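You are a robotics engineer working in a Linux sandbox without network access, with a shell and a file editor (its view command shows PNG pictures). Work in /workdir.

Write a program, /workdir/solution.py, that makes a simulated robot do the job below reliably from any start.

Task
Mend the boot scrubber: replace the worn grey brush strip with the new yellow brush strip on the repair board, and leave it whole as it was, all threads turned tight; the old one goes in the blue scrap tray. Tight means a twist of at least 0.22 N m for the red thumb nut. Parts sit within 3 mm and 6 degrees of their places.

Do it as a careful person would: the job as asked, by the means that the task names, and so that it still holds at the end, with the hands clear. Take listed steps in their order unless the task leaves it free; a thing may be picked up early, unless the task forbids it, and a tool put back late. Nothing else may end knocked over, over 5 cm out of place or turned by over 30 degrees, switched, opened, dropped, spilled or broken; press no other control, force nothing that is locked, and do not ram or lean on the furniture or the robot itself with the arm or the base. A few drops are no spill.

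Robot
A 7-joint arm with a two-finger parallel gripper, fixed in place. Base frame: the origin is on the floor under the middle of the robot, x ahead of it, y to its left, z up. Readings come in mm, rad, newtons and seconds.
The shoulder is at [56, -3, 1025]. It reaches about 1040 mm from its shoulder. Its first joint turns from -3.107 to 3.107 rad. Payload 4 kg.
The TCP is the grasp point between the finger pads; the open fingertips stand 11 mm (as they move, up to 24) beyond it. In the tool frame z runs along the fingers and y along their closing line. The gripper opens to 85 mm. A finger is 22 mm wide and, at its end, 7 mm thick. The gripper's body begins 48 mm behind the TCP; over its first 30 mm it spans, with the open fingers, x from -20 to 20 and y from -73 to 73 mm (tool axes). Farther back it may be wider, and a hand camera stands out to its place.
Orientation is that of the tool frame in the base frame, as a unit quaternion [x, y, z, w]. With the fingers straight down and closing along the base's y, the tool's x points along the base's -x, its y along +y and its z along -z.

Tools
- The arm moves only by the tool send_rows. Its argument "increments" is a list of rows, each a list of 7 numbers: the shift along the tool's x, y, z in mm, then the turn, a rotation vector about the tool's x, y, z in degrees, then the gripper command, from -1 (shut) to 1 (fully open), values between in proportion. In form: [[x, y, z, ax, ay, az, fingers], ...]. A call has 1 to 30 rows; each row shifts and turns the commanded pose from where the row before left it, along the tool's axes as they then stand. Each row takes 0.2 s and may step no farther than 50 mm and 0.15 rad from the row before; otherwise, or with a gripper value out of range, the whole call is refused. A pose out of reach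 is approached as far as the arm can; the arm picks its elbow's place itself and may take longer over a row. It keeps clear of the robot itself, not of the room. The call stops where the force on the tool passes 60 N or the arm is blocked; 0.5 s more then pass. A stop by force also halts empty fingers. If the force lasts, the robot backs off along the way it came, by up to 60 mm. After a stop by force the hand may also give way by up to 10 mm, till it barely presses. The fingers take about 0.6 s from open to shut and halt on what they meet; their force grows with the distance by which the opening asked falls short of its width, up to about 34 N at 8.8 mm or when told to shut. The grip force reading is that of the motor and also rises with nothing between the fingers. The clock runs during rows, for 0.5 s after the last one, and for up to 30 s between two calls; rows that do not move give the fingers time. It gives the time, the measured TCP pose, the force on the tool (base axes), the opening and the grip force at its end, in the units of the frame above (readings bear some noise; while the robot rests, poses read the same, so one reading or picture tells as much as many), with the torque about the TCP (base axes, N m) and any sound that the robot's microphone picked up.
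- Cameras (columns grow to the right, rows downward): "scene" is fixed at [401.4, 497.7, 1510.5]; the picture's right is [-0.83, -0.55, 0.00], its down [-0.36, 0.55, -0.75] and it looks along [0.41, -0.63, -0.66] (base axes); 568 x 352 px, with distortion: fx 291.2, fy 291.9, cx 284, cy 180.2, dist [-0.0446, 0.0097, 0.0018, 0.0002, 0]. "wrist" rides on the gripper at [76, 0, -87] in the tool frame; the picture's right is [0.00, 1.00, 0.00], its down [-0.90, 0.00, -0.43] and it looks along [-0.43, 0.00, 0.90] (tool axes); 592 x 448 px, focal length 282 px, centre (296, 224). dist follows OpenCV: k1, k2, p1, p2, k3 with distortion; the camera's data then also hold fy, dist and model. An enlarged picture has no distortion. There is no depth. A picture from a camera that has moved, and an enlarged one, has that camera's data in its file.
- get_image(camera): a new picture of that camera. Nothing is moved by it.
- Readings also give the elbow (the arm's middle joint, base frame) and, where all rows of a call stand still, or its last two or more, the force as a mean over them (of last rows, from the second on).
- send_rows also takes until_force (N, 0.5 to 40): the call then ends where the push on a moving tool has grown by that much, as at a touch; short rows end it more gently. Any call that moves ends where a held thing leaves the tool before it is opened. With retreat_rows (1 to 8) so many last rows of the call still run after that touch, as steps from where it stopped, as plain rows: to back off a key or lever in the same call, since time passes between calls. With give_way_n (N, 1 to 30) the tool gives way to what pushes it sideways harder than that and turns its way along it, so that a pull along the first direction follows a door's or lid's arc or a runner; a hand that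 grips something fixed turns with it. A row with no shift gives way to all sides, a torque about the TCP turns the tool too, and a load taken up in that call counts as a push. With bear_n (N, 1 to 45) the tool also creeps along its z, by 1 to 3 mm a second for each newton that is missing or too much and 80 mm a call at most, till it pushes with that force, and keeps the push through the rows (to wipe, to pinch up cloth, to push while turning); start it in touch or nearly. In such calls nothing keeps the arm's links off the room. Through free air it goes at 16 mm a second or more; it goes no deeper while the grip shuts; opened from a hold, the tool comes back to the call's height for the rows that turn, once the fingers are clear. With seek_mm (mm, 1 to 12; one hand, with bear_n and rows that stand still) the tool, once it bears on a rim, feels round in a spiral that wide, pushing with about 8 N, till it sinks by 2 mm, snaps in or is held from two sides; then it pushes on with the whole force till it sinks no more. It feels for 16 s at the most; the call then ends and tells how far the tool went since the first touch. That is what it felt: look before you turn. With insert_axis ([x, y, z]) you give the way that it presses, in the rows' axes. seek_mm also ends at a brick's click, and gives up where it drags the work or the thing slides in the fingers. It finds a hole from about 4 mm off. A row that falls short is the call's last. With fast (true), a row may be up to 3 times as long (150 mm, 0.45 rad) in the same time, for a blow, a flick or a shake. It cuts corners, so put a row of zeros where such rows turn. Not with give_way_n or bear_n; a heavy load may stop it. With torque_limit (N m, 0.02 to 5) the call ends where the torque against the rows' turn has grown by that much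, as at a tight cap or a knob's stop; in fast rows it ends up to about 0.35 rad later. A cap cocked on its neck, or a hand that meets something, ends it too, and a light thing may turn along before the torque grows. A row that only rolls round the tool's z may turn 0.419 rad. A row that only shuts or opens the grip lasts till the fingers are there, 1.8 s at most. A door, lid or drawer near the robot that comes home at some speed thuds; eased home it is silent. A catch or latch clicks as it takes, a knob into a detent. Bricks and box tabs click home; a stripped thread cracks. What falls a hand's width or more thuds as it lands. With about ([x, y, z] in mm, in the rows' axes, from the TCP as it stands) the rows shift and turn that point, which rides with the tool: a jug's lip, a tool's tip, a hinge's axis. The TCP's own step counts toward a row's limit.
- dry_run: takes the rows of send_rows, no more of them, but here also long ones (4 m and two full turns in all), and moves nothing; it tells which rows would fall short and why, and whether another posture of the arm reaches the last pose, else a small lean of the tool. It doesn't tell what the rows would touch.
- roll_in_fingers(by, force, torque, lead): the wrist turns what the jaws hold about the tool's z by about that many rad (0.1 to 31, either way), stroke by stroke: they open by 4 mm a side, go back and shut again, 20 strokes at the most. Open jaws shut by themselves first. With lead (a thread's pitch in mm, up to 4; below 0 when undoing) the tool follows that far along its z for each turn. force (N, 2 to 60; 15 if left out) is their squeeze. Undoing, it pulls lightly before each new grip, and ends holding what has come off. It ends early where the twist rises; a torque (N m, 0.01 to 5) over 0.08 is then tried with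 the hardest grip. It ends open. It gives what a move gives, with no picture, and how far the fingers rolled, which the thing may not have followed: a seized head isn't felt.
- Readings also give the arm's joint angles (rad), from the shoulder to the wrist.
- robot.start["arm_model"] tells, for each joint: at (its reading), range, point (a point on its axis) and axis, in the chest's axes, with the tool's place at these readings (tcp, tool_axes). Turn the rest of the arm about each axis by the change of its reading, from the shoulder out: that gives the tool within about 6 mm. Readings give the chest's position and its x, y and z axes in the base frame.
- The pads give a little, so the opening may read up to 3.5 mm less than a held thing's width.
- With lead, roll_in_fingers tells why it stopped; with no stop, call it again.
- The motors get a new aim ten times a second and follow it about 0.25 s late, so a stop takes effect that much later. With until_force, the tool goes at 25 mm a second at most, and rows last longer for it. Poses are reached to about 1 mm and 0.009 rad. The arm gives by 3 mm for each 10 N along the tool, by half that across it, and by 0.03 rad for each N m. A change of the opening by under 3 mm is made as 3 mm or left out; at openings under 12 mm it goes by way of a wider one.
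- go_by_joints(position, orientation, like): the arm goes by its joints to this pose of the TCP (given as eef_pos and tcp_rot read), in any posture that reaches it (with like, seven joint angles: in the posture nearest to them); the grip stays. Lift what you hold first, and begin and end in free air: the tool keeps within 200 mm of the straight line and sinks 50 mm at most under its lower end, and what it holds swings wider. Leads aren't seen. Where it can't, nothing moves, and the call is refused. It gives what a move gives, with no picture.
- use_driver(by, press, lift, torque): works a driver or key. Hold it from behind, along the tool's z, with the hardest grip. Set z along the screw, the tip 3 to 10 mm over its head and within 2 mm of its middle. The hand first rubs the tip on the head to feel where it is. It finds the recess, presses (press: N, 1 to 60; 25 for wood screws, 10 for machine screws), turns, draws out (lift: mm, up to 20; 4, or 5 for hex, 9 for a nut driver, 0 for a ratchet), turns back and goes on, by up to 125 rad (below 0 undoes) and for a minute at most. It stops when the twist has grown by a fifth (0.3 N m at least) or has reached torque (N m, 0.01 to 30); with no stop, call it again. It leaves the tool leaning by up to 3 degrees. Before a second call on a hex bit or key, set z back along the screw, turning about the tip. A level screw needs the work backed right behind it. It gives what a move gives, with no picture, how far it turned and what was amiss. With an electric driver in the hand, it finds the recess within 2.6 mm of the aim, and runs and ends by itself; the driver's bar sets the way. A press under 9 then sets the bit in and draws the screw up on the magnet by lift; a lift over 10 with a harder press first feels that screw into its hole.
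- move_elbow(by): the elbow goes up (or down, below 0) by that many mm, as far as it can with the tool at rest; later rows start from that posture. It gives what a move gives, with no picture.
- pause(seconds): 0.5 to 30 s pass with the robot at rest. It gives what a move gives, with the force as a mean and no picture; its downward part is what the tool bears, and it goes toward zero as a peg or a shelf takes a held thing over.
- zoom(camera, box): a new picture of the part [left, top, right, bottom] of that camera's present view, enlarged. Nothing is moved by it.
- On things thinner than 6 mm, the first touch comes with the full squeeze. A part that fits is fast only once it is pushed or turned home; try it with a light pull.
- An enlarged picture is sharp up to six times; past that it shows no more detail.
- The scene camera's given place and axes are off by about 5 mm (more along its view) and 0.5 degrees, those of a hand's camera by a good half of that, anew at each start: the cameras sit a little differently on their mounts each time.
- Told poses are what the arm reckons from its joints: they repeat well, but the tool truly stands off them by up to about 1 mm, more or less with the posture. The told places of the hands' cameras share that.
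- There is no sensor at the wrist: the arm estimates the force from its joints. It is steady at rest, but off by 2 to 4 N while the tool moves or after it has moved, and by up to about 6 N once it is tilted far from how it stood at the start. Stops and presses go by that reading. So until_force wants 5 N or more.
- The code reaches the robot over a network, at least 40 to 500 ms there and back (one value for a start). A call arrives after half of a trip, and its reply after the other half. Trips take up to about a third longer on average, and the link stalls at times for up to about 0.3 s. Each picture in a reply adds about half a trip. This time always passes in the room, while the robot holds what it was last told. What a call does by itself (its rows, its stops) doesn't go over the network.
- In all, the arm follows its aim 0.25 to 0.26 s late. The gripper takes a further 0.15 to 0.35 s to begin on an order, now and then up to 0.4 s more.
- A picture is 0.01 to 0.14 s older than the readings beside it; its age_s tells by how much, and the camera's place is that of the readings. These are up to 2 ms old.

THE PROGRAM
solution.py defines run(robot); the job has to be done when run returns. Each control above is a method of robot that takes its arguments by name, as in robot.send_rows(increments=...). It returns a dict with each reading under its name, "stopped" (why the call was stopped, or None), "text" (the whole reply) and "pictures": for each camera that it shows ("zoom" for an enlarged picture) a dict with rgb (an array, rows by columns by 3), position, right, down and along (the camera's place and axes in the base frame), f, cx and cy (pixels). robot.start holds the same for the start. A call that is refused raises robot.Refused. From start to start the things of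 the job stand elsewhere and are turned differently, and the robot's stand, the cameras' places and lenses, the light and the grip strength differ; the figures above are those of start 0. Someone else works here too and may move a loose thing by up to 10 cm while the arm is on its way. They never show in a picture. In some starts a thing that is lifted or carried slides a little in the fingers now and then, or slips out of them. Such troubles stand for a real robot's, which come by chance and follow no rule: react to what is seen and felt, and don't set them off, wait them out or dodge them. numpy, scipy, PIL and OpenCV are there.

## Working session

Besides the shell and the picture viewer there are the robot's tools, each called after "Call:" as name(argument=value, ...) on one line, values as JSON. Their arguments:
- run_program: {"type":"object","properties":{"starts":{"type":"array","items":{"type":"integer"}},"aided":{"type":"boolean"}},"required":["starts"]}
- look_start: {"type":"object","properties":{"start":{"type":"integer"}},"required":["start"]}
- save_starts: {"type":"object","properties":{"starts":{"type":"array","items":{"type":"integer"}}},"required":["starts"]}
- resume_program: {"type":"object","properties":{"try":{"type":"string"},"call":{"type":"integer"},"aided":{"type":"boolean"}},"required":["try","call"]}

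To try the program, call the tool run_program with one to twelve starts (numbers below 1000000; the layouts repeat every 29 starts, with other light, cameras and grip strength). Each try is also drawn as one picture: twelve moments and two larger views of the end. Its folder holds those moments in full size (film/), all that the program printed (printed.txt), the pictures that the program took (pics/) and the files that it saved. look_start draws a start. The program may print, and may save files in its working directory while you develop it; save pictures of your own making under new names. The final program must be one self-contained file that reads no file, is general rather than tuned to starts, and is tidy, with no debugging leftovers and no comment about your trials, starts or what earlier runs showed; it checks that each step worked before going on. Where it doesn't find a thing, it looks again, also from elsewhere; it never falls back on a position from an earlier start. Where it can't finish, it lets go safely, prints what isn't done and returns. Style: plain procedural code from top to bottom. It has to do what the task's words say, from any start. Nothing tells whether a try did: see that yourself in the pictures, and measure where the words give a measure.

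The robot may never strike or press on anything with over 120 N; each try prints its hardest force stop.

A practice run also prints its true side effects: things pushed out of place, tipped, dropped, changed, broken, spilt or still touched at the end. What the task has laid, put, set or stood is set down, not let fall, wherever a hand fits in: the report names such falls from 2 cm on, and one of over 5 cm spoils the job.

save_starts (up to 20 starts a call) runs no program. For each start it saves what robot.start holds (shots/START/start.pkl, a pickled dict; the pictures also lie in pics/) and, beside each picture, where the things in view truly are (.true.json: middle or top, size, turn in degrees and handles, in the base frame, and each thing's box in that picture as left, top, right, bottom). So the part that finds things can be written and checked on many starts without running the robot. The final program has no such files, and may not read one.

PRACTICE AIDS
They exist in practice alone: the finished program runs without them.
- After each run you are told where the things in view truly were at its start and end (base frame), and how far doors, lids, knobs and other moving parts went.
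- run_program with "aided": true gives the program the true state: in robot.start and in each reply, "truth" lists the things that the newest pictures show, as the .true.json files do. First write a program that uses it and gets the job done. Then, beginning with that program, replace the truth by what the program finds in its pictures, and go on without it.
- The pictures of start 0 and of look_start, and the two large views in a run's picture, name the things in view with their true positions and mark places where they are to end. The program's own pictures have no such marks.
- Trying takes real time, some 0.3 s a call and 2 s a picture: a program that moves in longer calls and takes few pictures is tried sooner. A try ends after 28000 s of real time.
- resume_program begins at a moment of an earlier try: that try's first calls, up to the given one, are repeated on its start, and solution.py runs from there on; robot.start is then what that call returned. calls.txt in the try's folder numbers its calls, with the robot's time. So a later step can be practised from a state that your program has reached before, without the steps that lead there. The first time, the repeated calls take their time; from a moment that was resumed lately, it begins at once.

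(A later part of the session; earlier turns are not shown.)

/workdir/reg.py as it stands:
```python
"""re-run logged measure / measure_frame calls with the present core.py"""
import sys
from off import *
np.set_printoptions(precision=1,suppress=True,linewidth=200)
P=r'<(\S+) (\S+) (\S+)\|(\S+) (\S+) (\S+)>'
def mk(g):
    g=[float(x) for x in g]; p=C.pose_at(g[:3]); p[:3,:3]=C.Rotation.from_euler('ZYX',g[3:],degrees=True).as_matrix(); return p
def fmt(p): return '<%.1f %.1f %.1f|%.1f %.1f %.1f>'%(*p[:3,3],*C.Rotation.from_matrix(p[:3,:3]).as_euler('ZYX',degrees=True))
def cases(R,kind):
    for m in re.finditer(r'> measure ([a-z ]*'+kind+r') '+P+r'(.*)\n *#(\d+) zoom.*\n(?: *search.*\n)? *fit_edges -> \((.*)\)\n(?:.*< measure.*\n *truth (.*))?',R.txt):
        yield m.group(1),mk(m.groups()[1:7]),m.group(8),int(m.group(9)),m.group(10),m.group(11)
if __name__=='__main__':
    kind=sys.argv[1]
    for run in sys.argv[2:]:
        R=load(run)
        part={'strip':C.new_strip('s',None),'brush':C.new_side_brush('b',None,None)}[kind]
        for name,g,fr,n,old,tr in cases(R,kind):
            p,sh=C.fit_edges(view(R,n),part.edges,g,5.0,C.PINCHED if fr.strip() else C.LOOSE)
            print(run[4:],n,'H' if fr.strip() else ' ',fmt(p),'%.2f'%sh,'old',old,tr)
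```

```bash
cd /workdir && wc -l core.py && sed -n 1,420p core.py
```

```text
1456 core.py
"""Mend the boot scrubber: swap its worn brush strip for the new one.

Both thumb nuts and both side brushes come off and are set down on the board, the worn strip goes
into the scrap tray, the new one into its slot, and the side brushes and nuts go back on.

Lengths are in mm, angles in degrees, and poses are 4x4 matrices. A part's axes start in the middle
of its top face, x along its length and z up. The frame's axes start on the board under its middle,
with y running from stud to stud.
"""
from itertools import combinations, islice, product
from types import SimpleNamespace

import cv2
import numpy as np
from scipy.optimize import least_squares, minimize
from scipy.spatial.transform import Rotation

UP = np.array([0.0, 0.0, 1.0])

# The scrubber; heights are above the board.
STUD_Y = 95.0
SLOTS_X = (-81.0, -27.0, 27.0, 81.0)
PLATE_TOP, LUG_TOP, STRIP_TOP, WALL_TOP, BRUSH_TOP, STUD_TOP, NUT_TOP = 8.0, 13.0, 26.0, 42.0, 98.0, 107.0, 115.3
BOARD_HALF, BOARD_THICKNESS, TRAY_FLOOR = (190.0, 340.0), 9.0, 4.0
THREAD_PITCH = 1.0
THREAD_LENGTH = 5.2     # how far a nut runs from the thread's start down to its seat
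TWIST_LIMIT = 0.33      # N m: the 0.22 asked for, with a margin for the noise of the reading

# The robot.
WRIST_BEHIND_TCP, WRIST_REACH = 310.0, 734.0
WRIST_CLEARANCE = 190.0  # nearer than this to the first joint's axis, the arm winds itself up
ELBOW_UP = [0, 0.6, 0, 1.2, 0, 1.3, 0]
LOOKOUTS = [(600, -80), (560, 200), (520, -340), (420, -80), (700, 0)]
LOOKOUT_HEIGHT = 1100.0
NUT_DROPS = (200.0, 480.0)  # how far below the camera the nuts may be at a lookout
TRAVEL_HEIGHT = 158.0   # of the TCP above the board: the fingertips clear the whole scrubber
MOST_ROLL = 150.0       # of the wrist, to either side of its middle
HALF_STROKE = 120.0     # the wrist turns a nut this far to either side of its middle

# How far a fit may move a pose: along, then about, its x, y and z.
FLAT = np.array([20, 20, 0, 0, 0, 20])
LYING = np.array([20, 20, 2, 0, 0, 20])
LOOSE = np.array([20, 20, 20, 0, 10, 20])
PINCHED = np.array([20, 20, 20, 0, 10, 0.5])
ROUND = np.array([20, 20, 40, 10, 10, 0])


# ---------------------------------------------------------------- geometry

def pose_at(position, yaw=0.0):
    pose = np.eye(4)
    pose[:3, :3] = Rotation.from_euler("z", yaw, degrees=True).as_matrix()
    pose[:3, 3] = position
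    return pose


def moved(pose, change):
    """The pose shifted along and then turned about its own axes."""
    step = pose_at(change[:3])
    step[:3, :3] = Rotation.from_rotvec(np.array(change[3:], float), degrees=True).as_matrix()
    return pose @ step


def turned(rotation):
    return moved(np.eye(4), (0, 0, 0, *rotation))


def raised(pose, height):
    return pose_at(height * UP) @ pose


def backed(tool, distance):
    return tool @ pose_at(-distance * UP)


def apply(pose, points):
    return np.asarray(points, float) @ pose[:3, :3].T + pose[:3, 3]


def wrap(angle):
    return (angle + 180) % 360 - 180


def yaw_of(pose):
    return np.degrees(np.arctan2(pose[1, 0], pose[0, 0]))


def tilt_of(pose):
    return np.degrees(np.arccos(min(abs(pose[2, 2]), 1.0)))


def level(pose):
    return pose_at(pose[:3, 3], yaw_of(pose))


def apart(first, second, length=0.0):
    """The largest distance between two poses, over a bar of this length along their x."""
    ends = [(-length / 2, 0, 0), (length / 2, 0, 0)]
    return np.linalg.norm(apply(first, ends) - apply(second, ends), axis=1).max()


def hand_over(pose, lean=0.0, roll=0.0):
    """A tool pose that points down at this one, its camera towards +x and leaning back."""
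    return moved(moved(moved(pose, (0, 0, 0, roll, 0, 0)), (0, 0, 0, 0, -lean, 0)), (0, 0, 0, 180, 0, 0))


def circle(radius, count):
    angles = 2 * np.pi * np.arange(count) / count
    return radius * np.column_stack([np.cos(angles), np.sin(angles), 0 * angles])


def fingertip(opening):
    """How far beyond the TCP the fingers end."""
    return 24 - 13 * (opening / 85) ** 2.6


def hand_points(opening, width):
    """Points on the fingers, body, camera and wrist of a hand about to close on this width."""
    inner = opening / 2
    fingers = [((-11, 11), (inner, inner + 8 + 0.32 * rise), fingertip(width) - rise) for rise in range(0, 40, 6)]
    body = [((-20, 20), (inner, inner + 34), -30), ((-20, 20), (0, inner + 34), -48), ((-46, 82), (0, 14), -68)]
    hand = [(x, side * y, z) for xs, ys, z in fingers + body for side in (-1, 1)
            for x in np.linspace(*xs, 2 + int(np.ptp(xs) / 7)) for y in np.linspace(*ys, 2 + int(np.ptp(ys) / 7))]
    wrist = [circle(40 if z > -130 else 52, 12) + z * UP for z in range(-90, -370, -20)]
    return np.vstack([hand, *wrist, list(product([95], (-45, 0, 45), (-100, -140, -180)))])


def corners(thing):
    """The outermost points of a thing, in its own axes."""
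    if thing.kind == "nut":
        return np.vstack([circle(xs[1], 24) + z * UP for _, xs, _, zs in thing.boxes for z in zs])
    return np.vstack([list(product(*box)) for _, *box in thing.boxes]).astype(float)


def room_for(points, things):
    """Each point's distance from the nearest of the things; below 0 inside one."""
    room = np.full(points.shape[:-1], np.inf)
    for thing in things:
        local = np.moveaxis(apply(np.linalg.inv(thing.pose), points), -1, 0)
        for _, *box in thing.boxes:
            beyond = np.stack([np.maximum(low - values, values - high) for values, (low, high) in zip(local, box)])
            distance = np.linalg.norm(np.maximum(beyond, 0), axis=0) + np.minimum(beyond.max(axis=0), 0)
            room = np.minimum(room, distance)
    return room


# ---------------------------------------------------------------- models of the things
# boxes: what a thing is made of, as (colour, range of x, of y, of z); a nut's are rounded about z.
# turns: the turns about z that leave it as it was.
# stances: the ways that it can rest, as turns from upright, in groups ever more moves away from that.
# pinches: where it can be gripped however it lies, as (pose with y from pad to pad, width).
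# stencil: patches of its top view, as (colour, range of x, range of y, weight).
# edges: runs of outline, as (shade that falls outwards, points, outward directions, one-sided).

def straight_edge(shade, start, end, outward, count, one_sided=True):
    return shade, np.linspace(start, end, count), np.tile(np.array(outward, float), (count, 1)), one_sided


def dark_spot_edges(radius):
    return [("r", radius * arc, -arc, False) for arc in np.split(circle(1.0, 48), 6)]


def slab_edges(shade, half_x, half_y):
    ends = [((side * half_x, 4 - half_y, 0), (side * half_x, half_y - 4, 0), (side, 0, 0), 12) for side in (-1, 1)]
    sides = [((6 - half_x, side * half_y, 0), (half_x - 6, side * half_y, 0), (0, side, 0), 45) for side in (-1, 1)]
    return [straight_edge(shade, *run) for run in ends + sides]


def mirrored(colour, xs, ys, rest):
    """A box or a patch, and its twin across the middle."""
    return [(colour, xs, ys, rest), (colour, (-xs[1], -xs[0]), (-ys[1], -ys[0]), rest)]


def pinches_along(half_length, ways):
    """Pinches at intervals along a bar, each way given as (y, z, turn about x, width)."""
    return [(pose_at((x, y, z)) @ turned((turn, 0, 0)), width)
            for x in np.linspace(-half_length, half_length, 7) for y, z, turn, width in ways]


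def new_nut(name, seat, rest):
    return SimpleNamespace(
        name=name, kind="nut", seat=seat, rest=rest, pose=None, length=0, width=34, height=17,
        boxes=[("red", (-17, 17), (-17, 17), (-9, 0)), ("red", (-8, 8), (-8, 8), (-17, 0)),
               ("black", (-3.3, 3.3), (-3.3, 3.3), (-17.1, 0.1))],
        stances=[[(0, 0, 0)], [(0, 90, 0), (0, -90, 0)], [(180, 0, 0)]],
        turns=range(0, 360, 15), pinches=[(pose_at(z * UP), 34) for z in (-4.5, -7)],
        stencil=[("dark", (-2.2, 2.2), (-2.2, 2.2), 2), ("dark", (-7, 7), (-7, 7), -1), ("red", (-11, 11), (-11, 11), 2)]
        + mirrored("red", (-8, 8), (23, 27), -0.3),
        edges=dark_spot_edges(3.345), yaws=[0], rise=9, opening=46, lean=0)


def new_side_brush(name, seat, rest):
    return SimpleNamespace(
        name=name, kind="brush", seat=seat, rest=rest, pose=None, length=200, width=30, height=72,
        boxes=[("wood", (-100, 100), (-15, 15), (-72, 0)), ("black", (-89, 89), (15, 35), (-45, -20))],
        stances=[[(0, 0, 0)], [(-50, 0, 0)], [(-90, 0, 0), (-135, 0, 0)], [(0, 90, 0), (0, -90, 0)],
                 [(90, 0, 0), (180, 0, 0)]],
        turns=[0], pinches=pinches_along(80, [(0, -8, 0, 30), (0, -62, 0, 30), (0, -36, 90, 72), (-9, -36, 90, 72)]),
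        stencil=[("wood", (-97, 97), (-12, 12), 3), ("dark", (-80, 80), (18, 24), 2), ("dark", (-2, 2), (-2, 2), 0.5),
                 ("wood", (-97, 97), (-24, -18), -0.5)] + mirrored("wood", (104, 114), (-12, 12), -1),
        edges=slab_edges("tan", 100, 15), yaws=range(0, 360, 4), rise=9, opening=44, lean=15)


def new_strip(name, seat, bristles="yellow"):
    stencil = [("yellow", (-68, 68), (-9, 9), 1.5 if bristles == "yellow" else -1.5), ("wood", (-68, 68), (-9, 9), -1)]
    return SimpleNamespace(
        name=name, kind="strip", seat=seat, rest=pose_at((-45, -290, 0)), pose=None, length=220, width=36, height=18,
        boxes=[("wood", (-110, 110), (-18, 18), (-18, 0)), (bristles, (-68, 68), (-13, 13), (0, 20))],
        stances=[[(0, 0, 0)], [(35, 0, 0), (-35, 0, 0)], [(90, 0, 0), (-90, 0, 0), (131, 0, 0), (-131, 0, 0)],
                 [(180, 0, 0)]],
        turns=[0, 180], pinches=pinches_along(96, [(0, -9, 0, 36), (0, -9, 90, 18), (12, -9, 90, 18), (-12, -9, 90, 18)])
        + pinches_along(54, [(0, 1, 90, 38), (10, 1, 90, 38), (-10, 1, 90, 38)]),
        stencil=stencil + mirrored("wood", (84, 107), (-15, 15), 1.5) + mirrored("wood", (114, 122), (-15, 15), -0.7)
        + mirrored("wood", (-105, 105), (22, 28), -0.7),
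        edges=slab_edges("tan", 110, 18), yaws=range(0, 180, 4), rise=12, opening=42, lean=20)


def new_tray():
    return SimpleNamespace(
        name="scrap tray", kind="tray", seat=None, pose=None, length=270, width=85, height=30,
        boxes=[("blue", (-135, 135), (-42.5, 42.5), (-30, TRAY_FLOOR - 30))]
        + mirrored("blue", (-135, 135), (39.5, 42.5), (-30, 0)) + mirrored("blue", (132, 135), (-42.5, 42.5), (-30, 0)),
        stencil=mirrored("blue", (-132, 132), (28, 40), 1) + mirrored("blue", (120, 132), (-40, 40), 1)
        + mirrored("blue", (-132, 132), (46, 56), -1) + mirrored("blue", (139, 149), (-40, 40), -1),
        edges=slab_edges("b-r", 135, 42.5), yaws=range(0, 180, 3))


def new_frame(pose):
    walls = [straight_edge("g-r", (-104, side * y, WALL_TOP), (104, side * y, WALL_TOP), (0, side * out, 0), 30, out > 0)
             for side in (-1, 1) for y, out in ((115, 1), (111, -1))]
    stencil = [patch for x in SLOTS_X for patch in
               mirrored("wood", (x - 15, x + 15), (84, 107), 1) + mirrored("wood", (x + 21, x + 33), (84, 107), -0.5)
               + [("wood", (x - 9, x + 9), (-68, 68), -0.5)]] + mirrored("wood", (-100, 100), (114, 124), -2)
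    return SimpleNamespace(
        name="scrubber frame", kind="frame", pose=pose, edges=walls, stencil=stencil,
        boxes=[("black", (-108, 108), (-115, 115), (0, PLATE_TOP))]
        + mirrored("black", (-108, 108), (111, 115), (0, WALL_TOP))
        + mirrored("black", (-3, 3), (STUD_Y - 3, STUD_Y + 3), (0, STUD_TOP)))


def new_board():
    x, y = BOARD_HALF
    stencil = [patch for weight, inset in ((1, 24), (-1, -4)) for patch in
               mirrored("board", (-x, x), (y - inset, y - inset + 20), weight)
               + mirrored("board", (x - inset, x - inset + 20), (-y, y), weight)]
    return SimpleNamespace(name="repair board", kind="board", pose=None, stencil=stencil,
                           boxes=[("board", (-x, x), (-y, y), (-BOARD_THICKNESS, 0))])


# ---------------------------------------------------------------- pictures

def ramp(values, low, high):
    return np.clip((values - low) / (high - low), 0, 1)


def camera_pose(picture):
    pose = pose_at(picture["position"])
    pose[:3, :3] = Rotation.from_matrix(np.column_stack([picture[k] for k in ("right", "down", "along")])).as_matrix()
    return pose


def white_of(rgb):
    """The colour of the bright, nearly grey part of a picture."""
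    pixels = rgb.reshape(-1, 3).astype(float)
    total = pixels.sum(axis=1)
    bright = pixels[total >= np.median(total)]
    tint = np.ptp(bright, axis=1) / np.maximum(bright.sum(axis=1), 1)
    return np.maximum(np.median(bright[tint <= np.percentile(tint, 70)], axis=0), 1)


def make_view(job, picture):
    """A picture as colour layers (0 to 1) for searching and shades in linear light for edges."""
    r, g, b = cv2.split((picture["rgb"] / job.white).astype(np.float32))
    total = r + g + b + 0.15
    warmth, redness = (r - b) / total, (r - g) / total
    layers = {
        "wood": ramp(warmth, 0.07, 0.12) * ramp(warmth, 0.32, 0.26) * ramp(redness, 0.2, 0.15) * ramp(total, 1.1, 1.6),
        "red": ramp(np.minimum(redness, (r - 2 * g + b) / total), 0.07, 0.12),
        "blue": ramp(warmth, -0.1, -0.2),
        "yellow": ramp((g - b) / total, 0.11, 0.16),
        "dark": ramp(total, 1.2, 0.85),
        "board": ramp(np.abs(warmth) + np.abs(redness), 0.09, 0.05) * ramp(total, 1.6, 2.0),
    }
    layers["black"] = layers["dark"] * (1 - layers["yellow"])
    r, g, b = r ** 2.2, g ** 2.2, b ** 2.2
    layers.update({"r": r, "tan": np.clip((r - b) / 2, 0, np.maximum(g - b, 0)), "b-r": b - r, "g-r": 2 * (g - r)})

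    centre = np.array([picture["cx"], picture["cy"]]) - 0.5
    across, down = np.meshgrid((np.arange(r.shape[1]) - centre[0]) / picture["f"],
                               (np.arange(r.shape[0]) - centre[1]) / picture["f"])
    beside = np.abs(across) - 0.0037 * job.reply["opening"] - 0.018
    hand = (beside > 0) & (down > 0.1 + 0.55 * np.maximum(beside - 0.16, 0)) | (down > 0.66)
    layers["seen"] = (~hand).astype(np.float32)
    told = camera_pose(picture)
    return SimpleNamespace(told=told, camera=moved(told, job.mount), f=picture["f"], centre=centre, layers=layers)


def look(job, target=None, radius=0.0):
    """The hand camera's whole view, or an enlargement round a point."""
    height, width = job.wrist["rgb"].shape[:2]
    box = [0, 0, width, height]
    if target is not None:
        x, y, depth = apply(np.linalg.inv(moved(tool_pose(job) @ job.camera_in_tool, job.mount)), target)
        scale = job.wrist["f"] / max(depth, 50)
        half = np.array([width / height, 1]) * np.clip(radius * scale, 38, height / 2)
        middle = np.clip([job.wrist["cx"] + x * scale, job.wrist["cy"] + y * scale], half, [width, height] - half)
        box = [int(round(v)) for v in (*(middle - half), *(middle + half))]
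    return make_view(job, job.robot.zoom(camera="wrist", box=box)["pictures"]["zoom"])


def project(view, points):
    local = (points - view.camera[:3, 3]) @ view.camera[:3, :3]
    return local[..., :2] / np.maximum(local[..., 2:], 1.0) * view.f + view.centre


def ray_through(view, pixel):
    """The line of sight through a pixel, scaled to fall by 1 mm."""
    ray = view.camera[:3, :3] @ np.append((pixel - view.centre) / view.f, 1.0)
    return ray / abs(ray[2])


def sample(view, layer, pixels):
    return cv2.remap(view.layers[layer], pixels.astype(np.float32), None, cv2.INTER_LINEAR)


def hide(view, things):
    """Marks what lies behind these things as unseen."""
    for thing in things:
        for _, *box in thing.boxes:
            points = apply(thing.pose, list(product(*[(low - 2, high + 2) for low, high in box])))
            hull = cv2.convexHull(np.clip(project(view, points), -9999, 9999).astype(np.int32))
            cv2.fillConvexPoly(view.layers["seen"], hull, 0.0)
    return view


def plan_grid(centre, radius, cell):
    steps = np.arange(-round(radius / cell), round(radius / cell) + 1) * cell
    x, y = np.meshgrid(steps, steps, indexing="ij")
    return np.dstack([x, y, 0 * x]) + centre


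def search(view, stencil, centre, radius, yaws, cell, taken=()):
    """The level pose near the centre at which the stencil matches best, and its score (up to 1)."""
    size = max(np.hypot(np.abs(xs).max(), np.abs(ys).max()) for _, xs, ys, _ in stencil)
    size, radius = cell * np.ceil(size / cell), cell * np.ceil(radius / cell)
    pixels = project(view, plan_grid(centre, radius + size, cell))
    plans = {colour: (2 * sample(view, colour, pixels) - 1) * sample(view, "seen", pixels)
             for colour in {patch[0] for patch in stencil}}
    spots = plan_grid(centre, radius, cell)
    barred = sum(2.0 * (np.linalg.norm(spots[..., :2] - place[:2], axis=-1) < 25) for place in taken)
    best = (pose_at(centre), -1.0)
    for yaw in yaws:
        x, y, _ = np.moveaxis(plan_grid(0, size, cell) @ pose_at(0, yaw)[:3, :3], -1, 0)
        kernels = {colour: np.zeros(x.shape, np.float32) for colour in plans}
        for colour, xs, ys, weight in stencil:
            patch = (x >= xs[0]) & (x <= xs[1]) & (y >= ys[0]) & (y <= ys[1])
            kernels[colour] += weight * patch / patch.sum()
        scores = sum(cv2.matchTemplate(plans[colour], kernels[colour], cv2.TM_CCORR) for colour in plans)
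        scores = scores / sum(abs(patch[3]) for patch in stencil) - barred
        top = np.unravel_index(np.argmax(scores), scores.shape)
        if scores[top] > best[1]:
            best = (pose_at(spots[top], yaw), float(scores[top]))
    return best


def steepest_line(fall):
    """The column in each row that lies on the straight line of most fall, nearer ones preferred."""
    rows, columns = np.arange(len(fall)), np.arange(fall.shape[1])
    lines = np.linspace(*np.meshgrid(columns, columns), len(fall)).reshape(len(fall), -1).round().astype(int)
    votes = np.sqrt(np.maximum(fall, 0)) * (1 - 0.2 * np.abs(columns / columns.mean() - 1))
    line = lines[:, np.argmax(votes[rows[:, None], lines].sum(axis=0))]
    return np.argmax(fall * (np.abs(columns - line[:, None]) <= 3), axis=1)


def trace_edges(view, edges, pose, reach):
    """Looks across each visible run of an outline for the fall of its shade.

    A row holds the model's point (3), the pixel found (2), the mm that a pixel's step means
    across the edge (2), whether the fall was sharp, and the point's share of its run.
    """
    rows = [np.zeros((0, 9))]
    for shade, points, outward, one_sided in edges:
        world, ways = apply(pose, points), outward @ pose[:3, :3].T
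        pixels = project(view, world)
        along = project(view, world + np.cross(pose[:3, 2], ways)) - pixels
        normal = along[:, ::-1] * [1, -1] / np.maximum(np.linalg.norm(along, axis=1, keepdims=True), 1e-6)
        scale = np.sum((project(view, world + ways) - pixels) * normal, axis=1)
        normal, scale = normal * np.sign(scale)[:, None], np.maximum(np.abs(scale), 1e-3)
        visible = sample(view, "seen", np.stack([pixels, pixels + 4 * normal], axis=1)).min(axis=1) > 0.9
        if one_sided:
            visible &= np.sum((view.camera[:3, 3] - world) * ways, axis=1) < 1.0
        if visible.sum() < 3:
            continue
        span = np.ceil(min(reach * np.median(scale), 60)) + 4
        offsets = np.arange(-span, span + 0.1, 0.5)
        across = pixels[:, None] + offsets[:, None] * normal[:, None]
        profile = np.mean([sample(view, shade, across + shift * along[:, None]) for shift in (-0.4, 0, 0.4)], axis=0)
        profile = cv2.GaussianBlur(profile, (9, 1), 1.6)
        fall = (profile[:, :-6] - profile[:, 6:]) * visible[:, None]
        peak = steepest_line(fall[:, 1:-1]) + 1
        before, at, after = (fall[np.arange(len(peak)), peak + k] for k in (-1, 0, 1))
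        place = offsets[peak + 3] + 0.25 * (before - after) / np.minimum(before - 2 * at + after, -1e-6)
        sharp = (at > 0.008 + 0.2 * np.abs(profile[np.arange(len(peak)), peak])) & (at >= before) & (at >= after)
        rows.append(np.column_stack([points, pixels + place[:, None] * normal, normal / scale[:, None], sharp,
                                     np.full(len(points), 1 / len(points))])[visible])
    return np.vstack(rows)


def fit_edges(view, edges, guess, reach, freedom):
    """The pose near the guess that lays the outline on the picture, and the share that agrees."""
    change = np.zeros(6)
    pixel = np.linalg.norm(guess[:3, 3] - view.camera[:3, 3]) / view.f
    for width in (reach, reach / 2, min(reach / 2, 0.8)):
        traced = trace_edges(view, edges, moved(guess, change * freedom), width)
        found = traced[traced[:, 7] > 0]
        spread = max(width / 4, 0.6 * pixel)

        def misses(trial):
            pixels = project(view, apply(moved(guess, trial * freedom), found[:, :3]))
            return np.sum((pixels - found[:, 3:5]) * found[:, 5:7], axis=1)
```

```bash
cd /workdir && cat tmp/plan.py && cat devwrap.py && cat mk.py
```

```text
import sys; sys.path.insert(0,'/workdir')
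import core as C, numpy as np, time, warnings; warnings.simplefilter('ignore')
from types import SimpleNamespace as S
from reg import fmt
class Rb:
    def dry_run(s,**k): assert len(k['increments'])<=30; return {'text':'ok'}
for sx,sy in ((650,-40),(750,-190)):
  job=S(robot=Rb(),shoulder=np.array([60,0,1025.]),held=None,reply={'eef_pos':[600,-100,1000],'tcp_rot':[1,0,0,0]})
  C.lay_out(job,C.pose_at((sx,sy,759))); job.board=C.new_board(); job.board.pose=C.pose_at((sx-25,sy,759))
  job.tray=C.new_tray(); job.tray.pose=C.pose_at((sx-25,sy+278,789)); job.parts.append(job.tray)
  def rest(part,x,y,yaw,rot):
    p=C.pose_at((sx+x,sy+y,759),yaw)@C.turned(rot); return C.raised(p,759-C.apply(p,C.corners(part))[:,2].min())
  for part,rot,xy,yaw in ((job.nuts[0],(180,0,0),(-68,-142),0),(job.nuts[1],(180,0,0),(60,170),0),(job.brushes[0],(90,0,0),(-40,-220),20),(job.brushes[0],(180,0,0),(-40,-220),20),(job.strips[1],(90,0,0),(-40,-220),70),(job.strips[1],(180,0,0),(-40,-220),70)):
    old=part.pose; part.pose=rest(part,*xy,yaw,rot)
    for i in range(4):
        t=time.time(); w=C.plan_turn(job,part)
        if w is None: print(part.name,rot,'NONE',time.time()-t); break
        print(part.name,rot,'w',w.width,'at',w.grasp[:3,3].round(),'lean %.0f -> %.0f'%(C.lean_of(w.start@w.grasp),C.lean_of(w.target@w.grasp)),fmt(w.target),'%.1f'%w.cost,'%.1fs'%(time.time()-t))
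        part.pose=w.target
        if w.target[2,2]>0.9: break
    part.pose=old


# ======================= development wrapper (not part of the final program)
import warnings; warnings.simplefilter('ignore', UserWarning)
import pickle as _pk, time as _t, traceback as _tb, functools as _ft
_F = open('trace.txt', 'w'); _LOG = []; _D = [0]; _N = [0]; _T = {}; _SNAP = {}; _STEP = [0]
def _fmt(x):
    if isinstance(x, np.ndarray) and x.shape == (4, 4):
        e = Rotation.from_matrix(x[:3, :3]).as_euler('ZYX', degrees=True)
        return '<%.1f %.1f %.1f|%.1f %.1f %.1f>' % (*x[:3, 3], *e)
    if isinstance(x, SimpleNamespace) and hasattr(x, 'grasp'): return 'way w%d tool %s lean %.0f -> %s lean %.0f cost %.1f' % (x.width, _fmt(x.start @ x.grasp @ turned((180, 0, 0))), lean_of(x.start @ x.grasp), _fmt(x.target), lean_of(x.target @ x.grasp), x.cost)
    if isinstance(x, SimpleNamespace): return getattr(x, 'name', '')
    if isinstance(x, np.ndarray): return str(np.round(x, 2).tolist()) if x.size < 12 else ''
    if isinstance(x, (float, np.floating)): return '%.2f' % x
    if isinstance(x, tuple): return '(' + ','.join(map(_fmt, x)) + ')'
    if isinstance(x, (list, range)): return ''
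    if callable(x): return x.__name__
    return str(x)
def _w(*a): print('  ' * _D[0] + ' '.join(map(str, a)), file=_F, flush=True)
def _traced(f, block):
    @_ft.wraps(f)
    def g(*a, **k):
        head = f.__name__ + ' ' + ' '.join(x for x in map(_fmt, a) if x)
        if f.__name__ in ('handle', 'stand_up', 'plan_turn'): _SNAP[_N[0], f.__name__] = _pk.dumps(({k: v for k, v in vars(a[0]).items() if k not in ('robot', 'reply')}, a[1], _STEP[0]))
        if f.__name__ == 'handle': _STEP[0] += 1
        if f.__name__ == 'handle' and _STEP[0] > _STOP: raise RuntimeError('test end')
        if block: _w('>', head); _D[0] += 1
        t0 = _t.process_time()
        try: r = f(*a, **k)
        finally: _D[0] -= block
        if f.__name__ == 'locate':
            p = a[1]; h = apply(p.pose, corners(p)); c = apply(p.pose, (corners(p).min(0) + corners(p).max(0)) / 2)
            t = min((t for t in _T.get('t', []) if 'centre' in t and p.kind in t['name'].replace('brush strip', 'strip')), key=lambda t: np.linalg.norm(t['centre'] - c), default={})
            _w('LOCATED', p.name, _fmt(p.pose), 'c', c.round(1), 'tilt %.0f z %.1f %.1f' % (np.degrees(np.arccos(p.pose[2, 2])), h[:, 2].min(), h[:, 2].max()), '| truth', t.get('centre'), t.get('tilt'), t.get('foot_top_z'), 'cpu %.0f' % (_t.process_time() - t0))
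        if f.__name__ == 'plan_turn': _w('cpu %.0f' % (_t.process_time() - t0))
        if not block: _w(f.__name__, '->', _fmt(r))
        elif r is not None: _w('<', f.__name__, _fmt(r))
        if f.__name__ == 'calibrate' and r: _w('mount', _fmt(a[0].mount), _fmt(a[0].frame.pose))
        if f.__name__ in ('measure', 'spot') and r is not None and _T.get('t'):
            t = min((t for t in _T['t'] if 'centre' in t and a[1].kind in t['name'].replace('brush strip', 'strip')), key=lambda t: np.linalg.norm(np.array(t['centre'][:2]) - r[:2, 3]), default=None)
            if t: _w('   truth', t['centre'], t['yaw'], t['tilt'], t['foot_top_z'])
        return r
    return g
for _n in '''take_stock survey calibrate find_board find find_frame measure_frame measure pick_out_worn_strip handle pick_up reach_for settle lower
 sight_scrubber line_up slide_on_brush slide_in_strip feel_in regrip unscrew start_nut screw_on measure_stud park set_down put_in_tray put_in_seat slide_home sits_right sight_frame check_whole let_go spot stand_up locate turn_over plan_turn'''.split():
    if _n in globals(): globals()[_n] = _traced(globals()[_n], 1)
for _n in 'search fit_edges choose_grasp fit_to_rays'.split(): globals()[_n] = _traced(globals()[_n], 0)
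class _Proxy:
    def __init__(s, r): s.r = r; s.start = r.start; s.Refused = r.Refused; s.last = r.start
    def __getattr__(s, name):
        def call(**k):
            _N[0] += 1
            if _N[0] > 2500: raise KeyboardInterrupt
            r = getattr(s.r, name)(**k)
            if r.get('pictures') and 'truth' in r: _T['t'] = r['truth']
            if name == 'dry_run':
                if 'short' in r['text']: _w('#%d' % _N[0], r['text'][:150])
            elif 'eef_pos' in r:
                s.last = r; p = pose_at(r['eef_pos']); p[:3, :3] = Rotation.from_quat(r['tcp_rot']).as_matrix() @ np.diag([1., -1, -1])
                inc = np.array(k.get('increments', [[0] * 7]))
                ex = [x[:70] for x in r['text'].split('\n') if not x.startswith(('time', 'eef', 'tcp', 'force', 'ft_', 'opening', 'grasp', 'joint', 'elbow', 'chest', 'mean f', 'truth'))]
                _w('#%d t%.0f' % (_N[0], r['time']), 'n%d' % len(inc), np.round(inc[:, :6].sum(0), 1).tolist(), _fmt(p), 'F', r['force'], 'T', r['ft_torque'], 'o', r['opening'], 'j7 %.2f' % r['joint angles'][6], *(['J', np.round(r['joint angles'], 1).tolist()] if max(abs(r['joint angles'][2]), abs(r['joint angles'][4])) > 1.5 or name == 'go_by_joints' else []), *ex)
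            else:
                pic = dict(list(r['pictures'].values())[0]); pic['rgb'] = cv2.imencode('.png', pic['rgb'])[1]
                _LOG.append(dict(n=_N[0], pic=pic, truth=r.get('truth'), reply={q: s.last[q] for q in ('eef_pos', 'tcp_rot', 'opening', 'time')}))
                _w('#%d' % _N[0], name, k.get('box', ''))
            return r
        return call
_go, _grip, _RNG, _CARRY = go, grip, [None], [None]
def grip(job, part, width=None):
    _grip(job, part, width)
    key = (_STEP[0], width is None)
    if key not in _DONE: _DONE.add(key); _CARRY[0] = _RNG[0].uniform(30, 450) if width is None and _RNG[0].random() < _DROP.get(part.kind, 0) else None
    if width is not None: _CARRY[0] = None
_DONE = set()
def go(job, goal, step=35.0, **o):
    if job.held and _CARRY[0] is not None:
        a = tool_pose(job); d = np.linalg.norm(goal[:3, 3] - a[:3, 3])
        if d > _CARRY[0]:
            ps = path(job, a, within_reach(job, goal), 5.0); _go(job, ps[int(_CARRY[0] / d * (len(ps) - 1))], step, **o); _CARRY[0] = None
            part, job.held = job.held, None; _w('DROP', part.name, _fmt(part.pose)); print('test drop', part.name, _fmt(part.pose))
            set_fingers(job, 70); raise LookupError(f'the {part.name} was dropped')
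        _CARRY[0] -= d
    return _go(job, goal, step, **o)
_set_down = set_down
def set_down(job, target, *a):
    if job.held.kind in _TIP and (_STEP[0], 'tip') not in _DONE:
        _DONE.add((_STEP[0], 'tip')); part = job.held; p = apply(job.board.pose, (-60, -270 if _STEP[0] % 2 else -200, 160))
        if part.kind == 'nut': travel(job, hand_over(pose_at(p), _RNG[0].uniform(60, 80))); _go(job, raised(tool_pose(job), -_RNG[0].uniform(30, 60)))
        else: _go(job, moved(raised(tool_pose(job), 30), (0, 0, 0, _RNG[0].choice([-1, 1]) * _RNG[0].uniform(30, 50), 0, 0)))
        job.held = None; _w('DROP', part.name, _fmt(part.pose)); print('test drop', part.name, _fmt(part.pose))
        set_fingers(job, 70); raise LookupError(f'the {part.name} was dropped')
    return _set_down(job, target, *a)
def _resume(robot):
    import base64
    d, part, step = _pk.loads(base64.b64decode(_RESUME)); job = SimpleNamespace(**d); job.robot = robot; job.reply = robot.start; _N[0] = _N0
    todo = [(p, put_aside) for p in job.nuts + job.brushes] + [('worn', put_in_tray), ('spare', put_in_seat)] + [(p, put_in_seat) for p in job.brushes[::-1]] + [(p, screw_on) for p in job.nuts]
    if _KIND != 'handle':
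        step -= 1
        for _ in range(3):
            try: stand_up(job, part); break
            except LookupError as e: print(e)
    _STEP[0] = step
    for p, put in todo[step:step + _MORE]:
        if not hasattr(job, 'worn') and put is put_in_tray: pick_out_worn_strip(job)
        handle(job, getattr(job, p) if isinstance(p, str) else p, put)
    let_go(job)
_run = run
def run(robot):
    p = _Proxy(robot); _RNG[0] = np.random.default_rng(int(abs(np.sum(robot.start['joint angles'])) * 1000) + int(robot.start.get('pictures', {}).get('scene', {'rgb': np.zeros(1)})['rgb'].sum()) + _SEED)
    try: (_resume if _RESUME else _run)(p)
    except (Exception, KeyboardInterrupt): _tb.print_exc(limit=-4)
    finally:
        _pk.dump(_LOG, open('log.pkl', 'wb')); _pk.dump(_SNAP, open('snap.pkl', 'wb')); print('calls', _N[0], 'time', p.last['time'])
"""mk.py [drop=nut:1,brush:.5] [seed=1] [resume=RUN:N] [more=0]"""
import sys,pickle,base64,ast
o=dict(a.split('=') for a in sys.argv[1:])
drop={k:float(v) for k,v in (x.split(':') for x in o['drop'].split(','))} if 'drop' in o else {}
cfg=f"_DROP={drop}; _SEED={o.get('seed',0)}; _MORE={o.get('more',0)}; _TIP={o.get('tip','')!r}; _STOP={o.get('stop',99)}; _RESUME=None\n"
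if 'resume' in o:
    run,n=o['resume'].split(':'); S=pickle.load(open(f'runs/{run}/snap.pkl','rb')); k=[k for k in S if k[0]==int(n)]
    if not k: sys.exit(str(list(S)))
    cfg+=f"_RESUME={base64.b64encode(S[k[0]])!r}; _KIND={k[0][1]!r}; _N0={n}\n"
src=open('core.py').read()+open('devwrap.py').read()+cfg
ast.parse(src); open('solution.py','w').write(src); print(len(open('core.py').readlines()),'lines')
```

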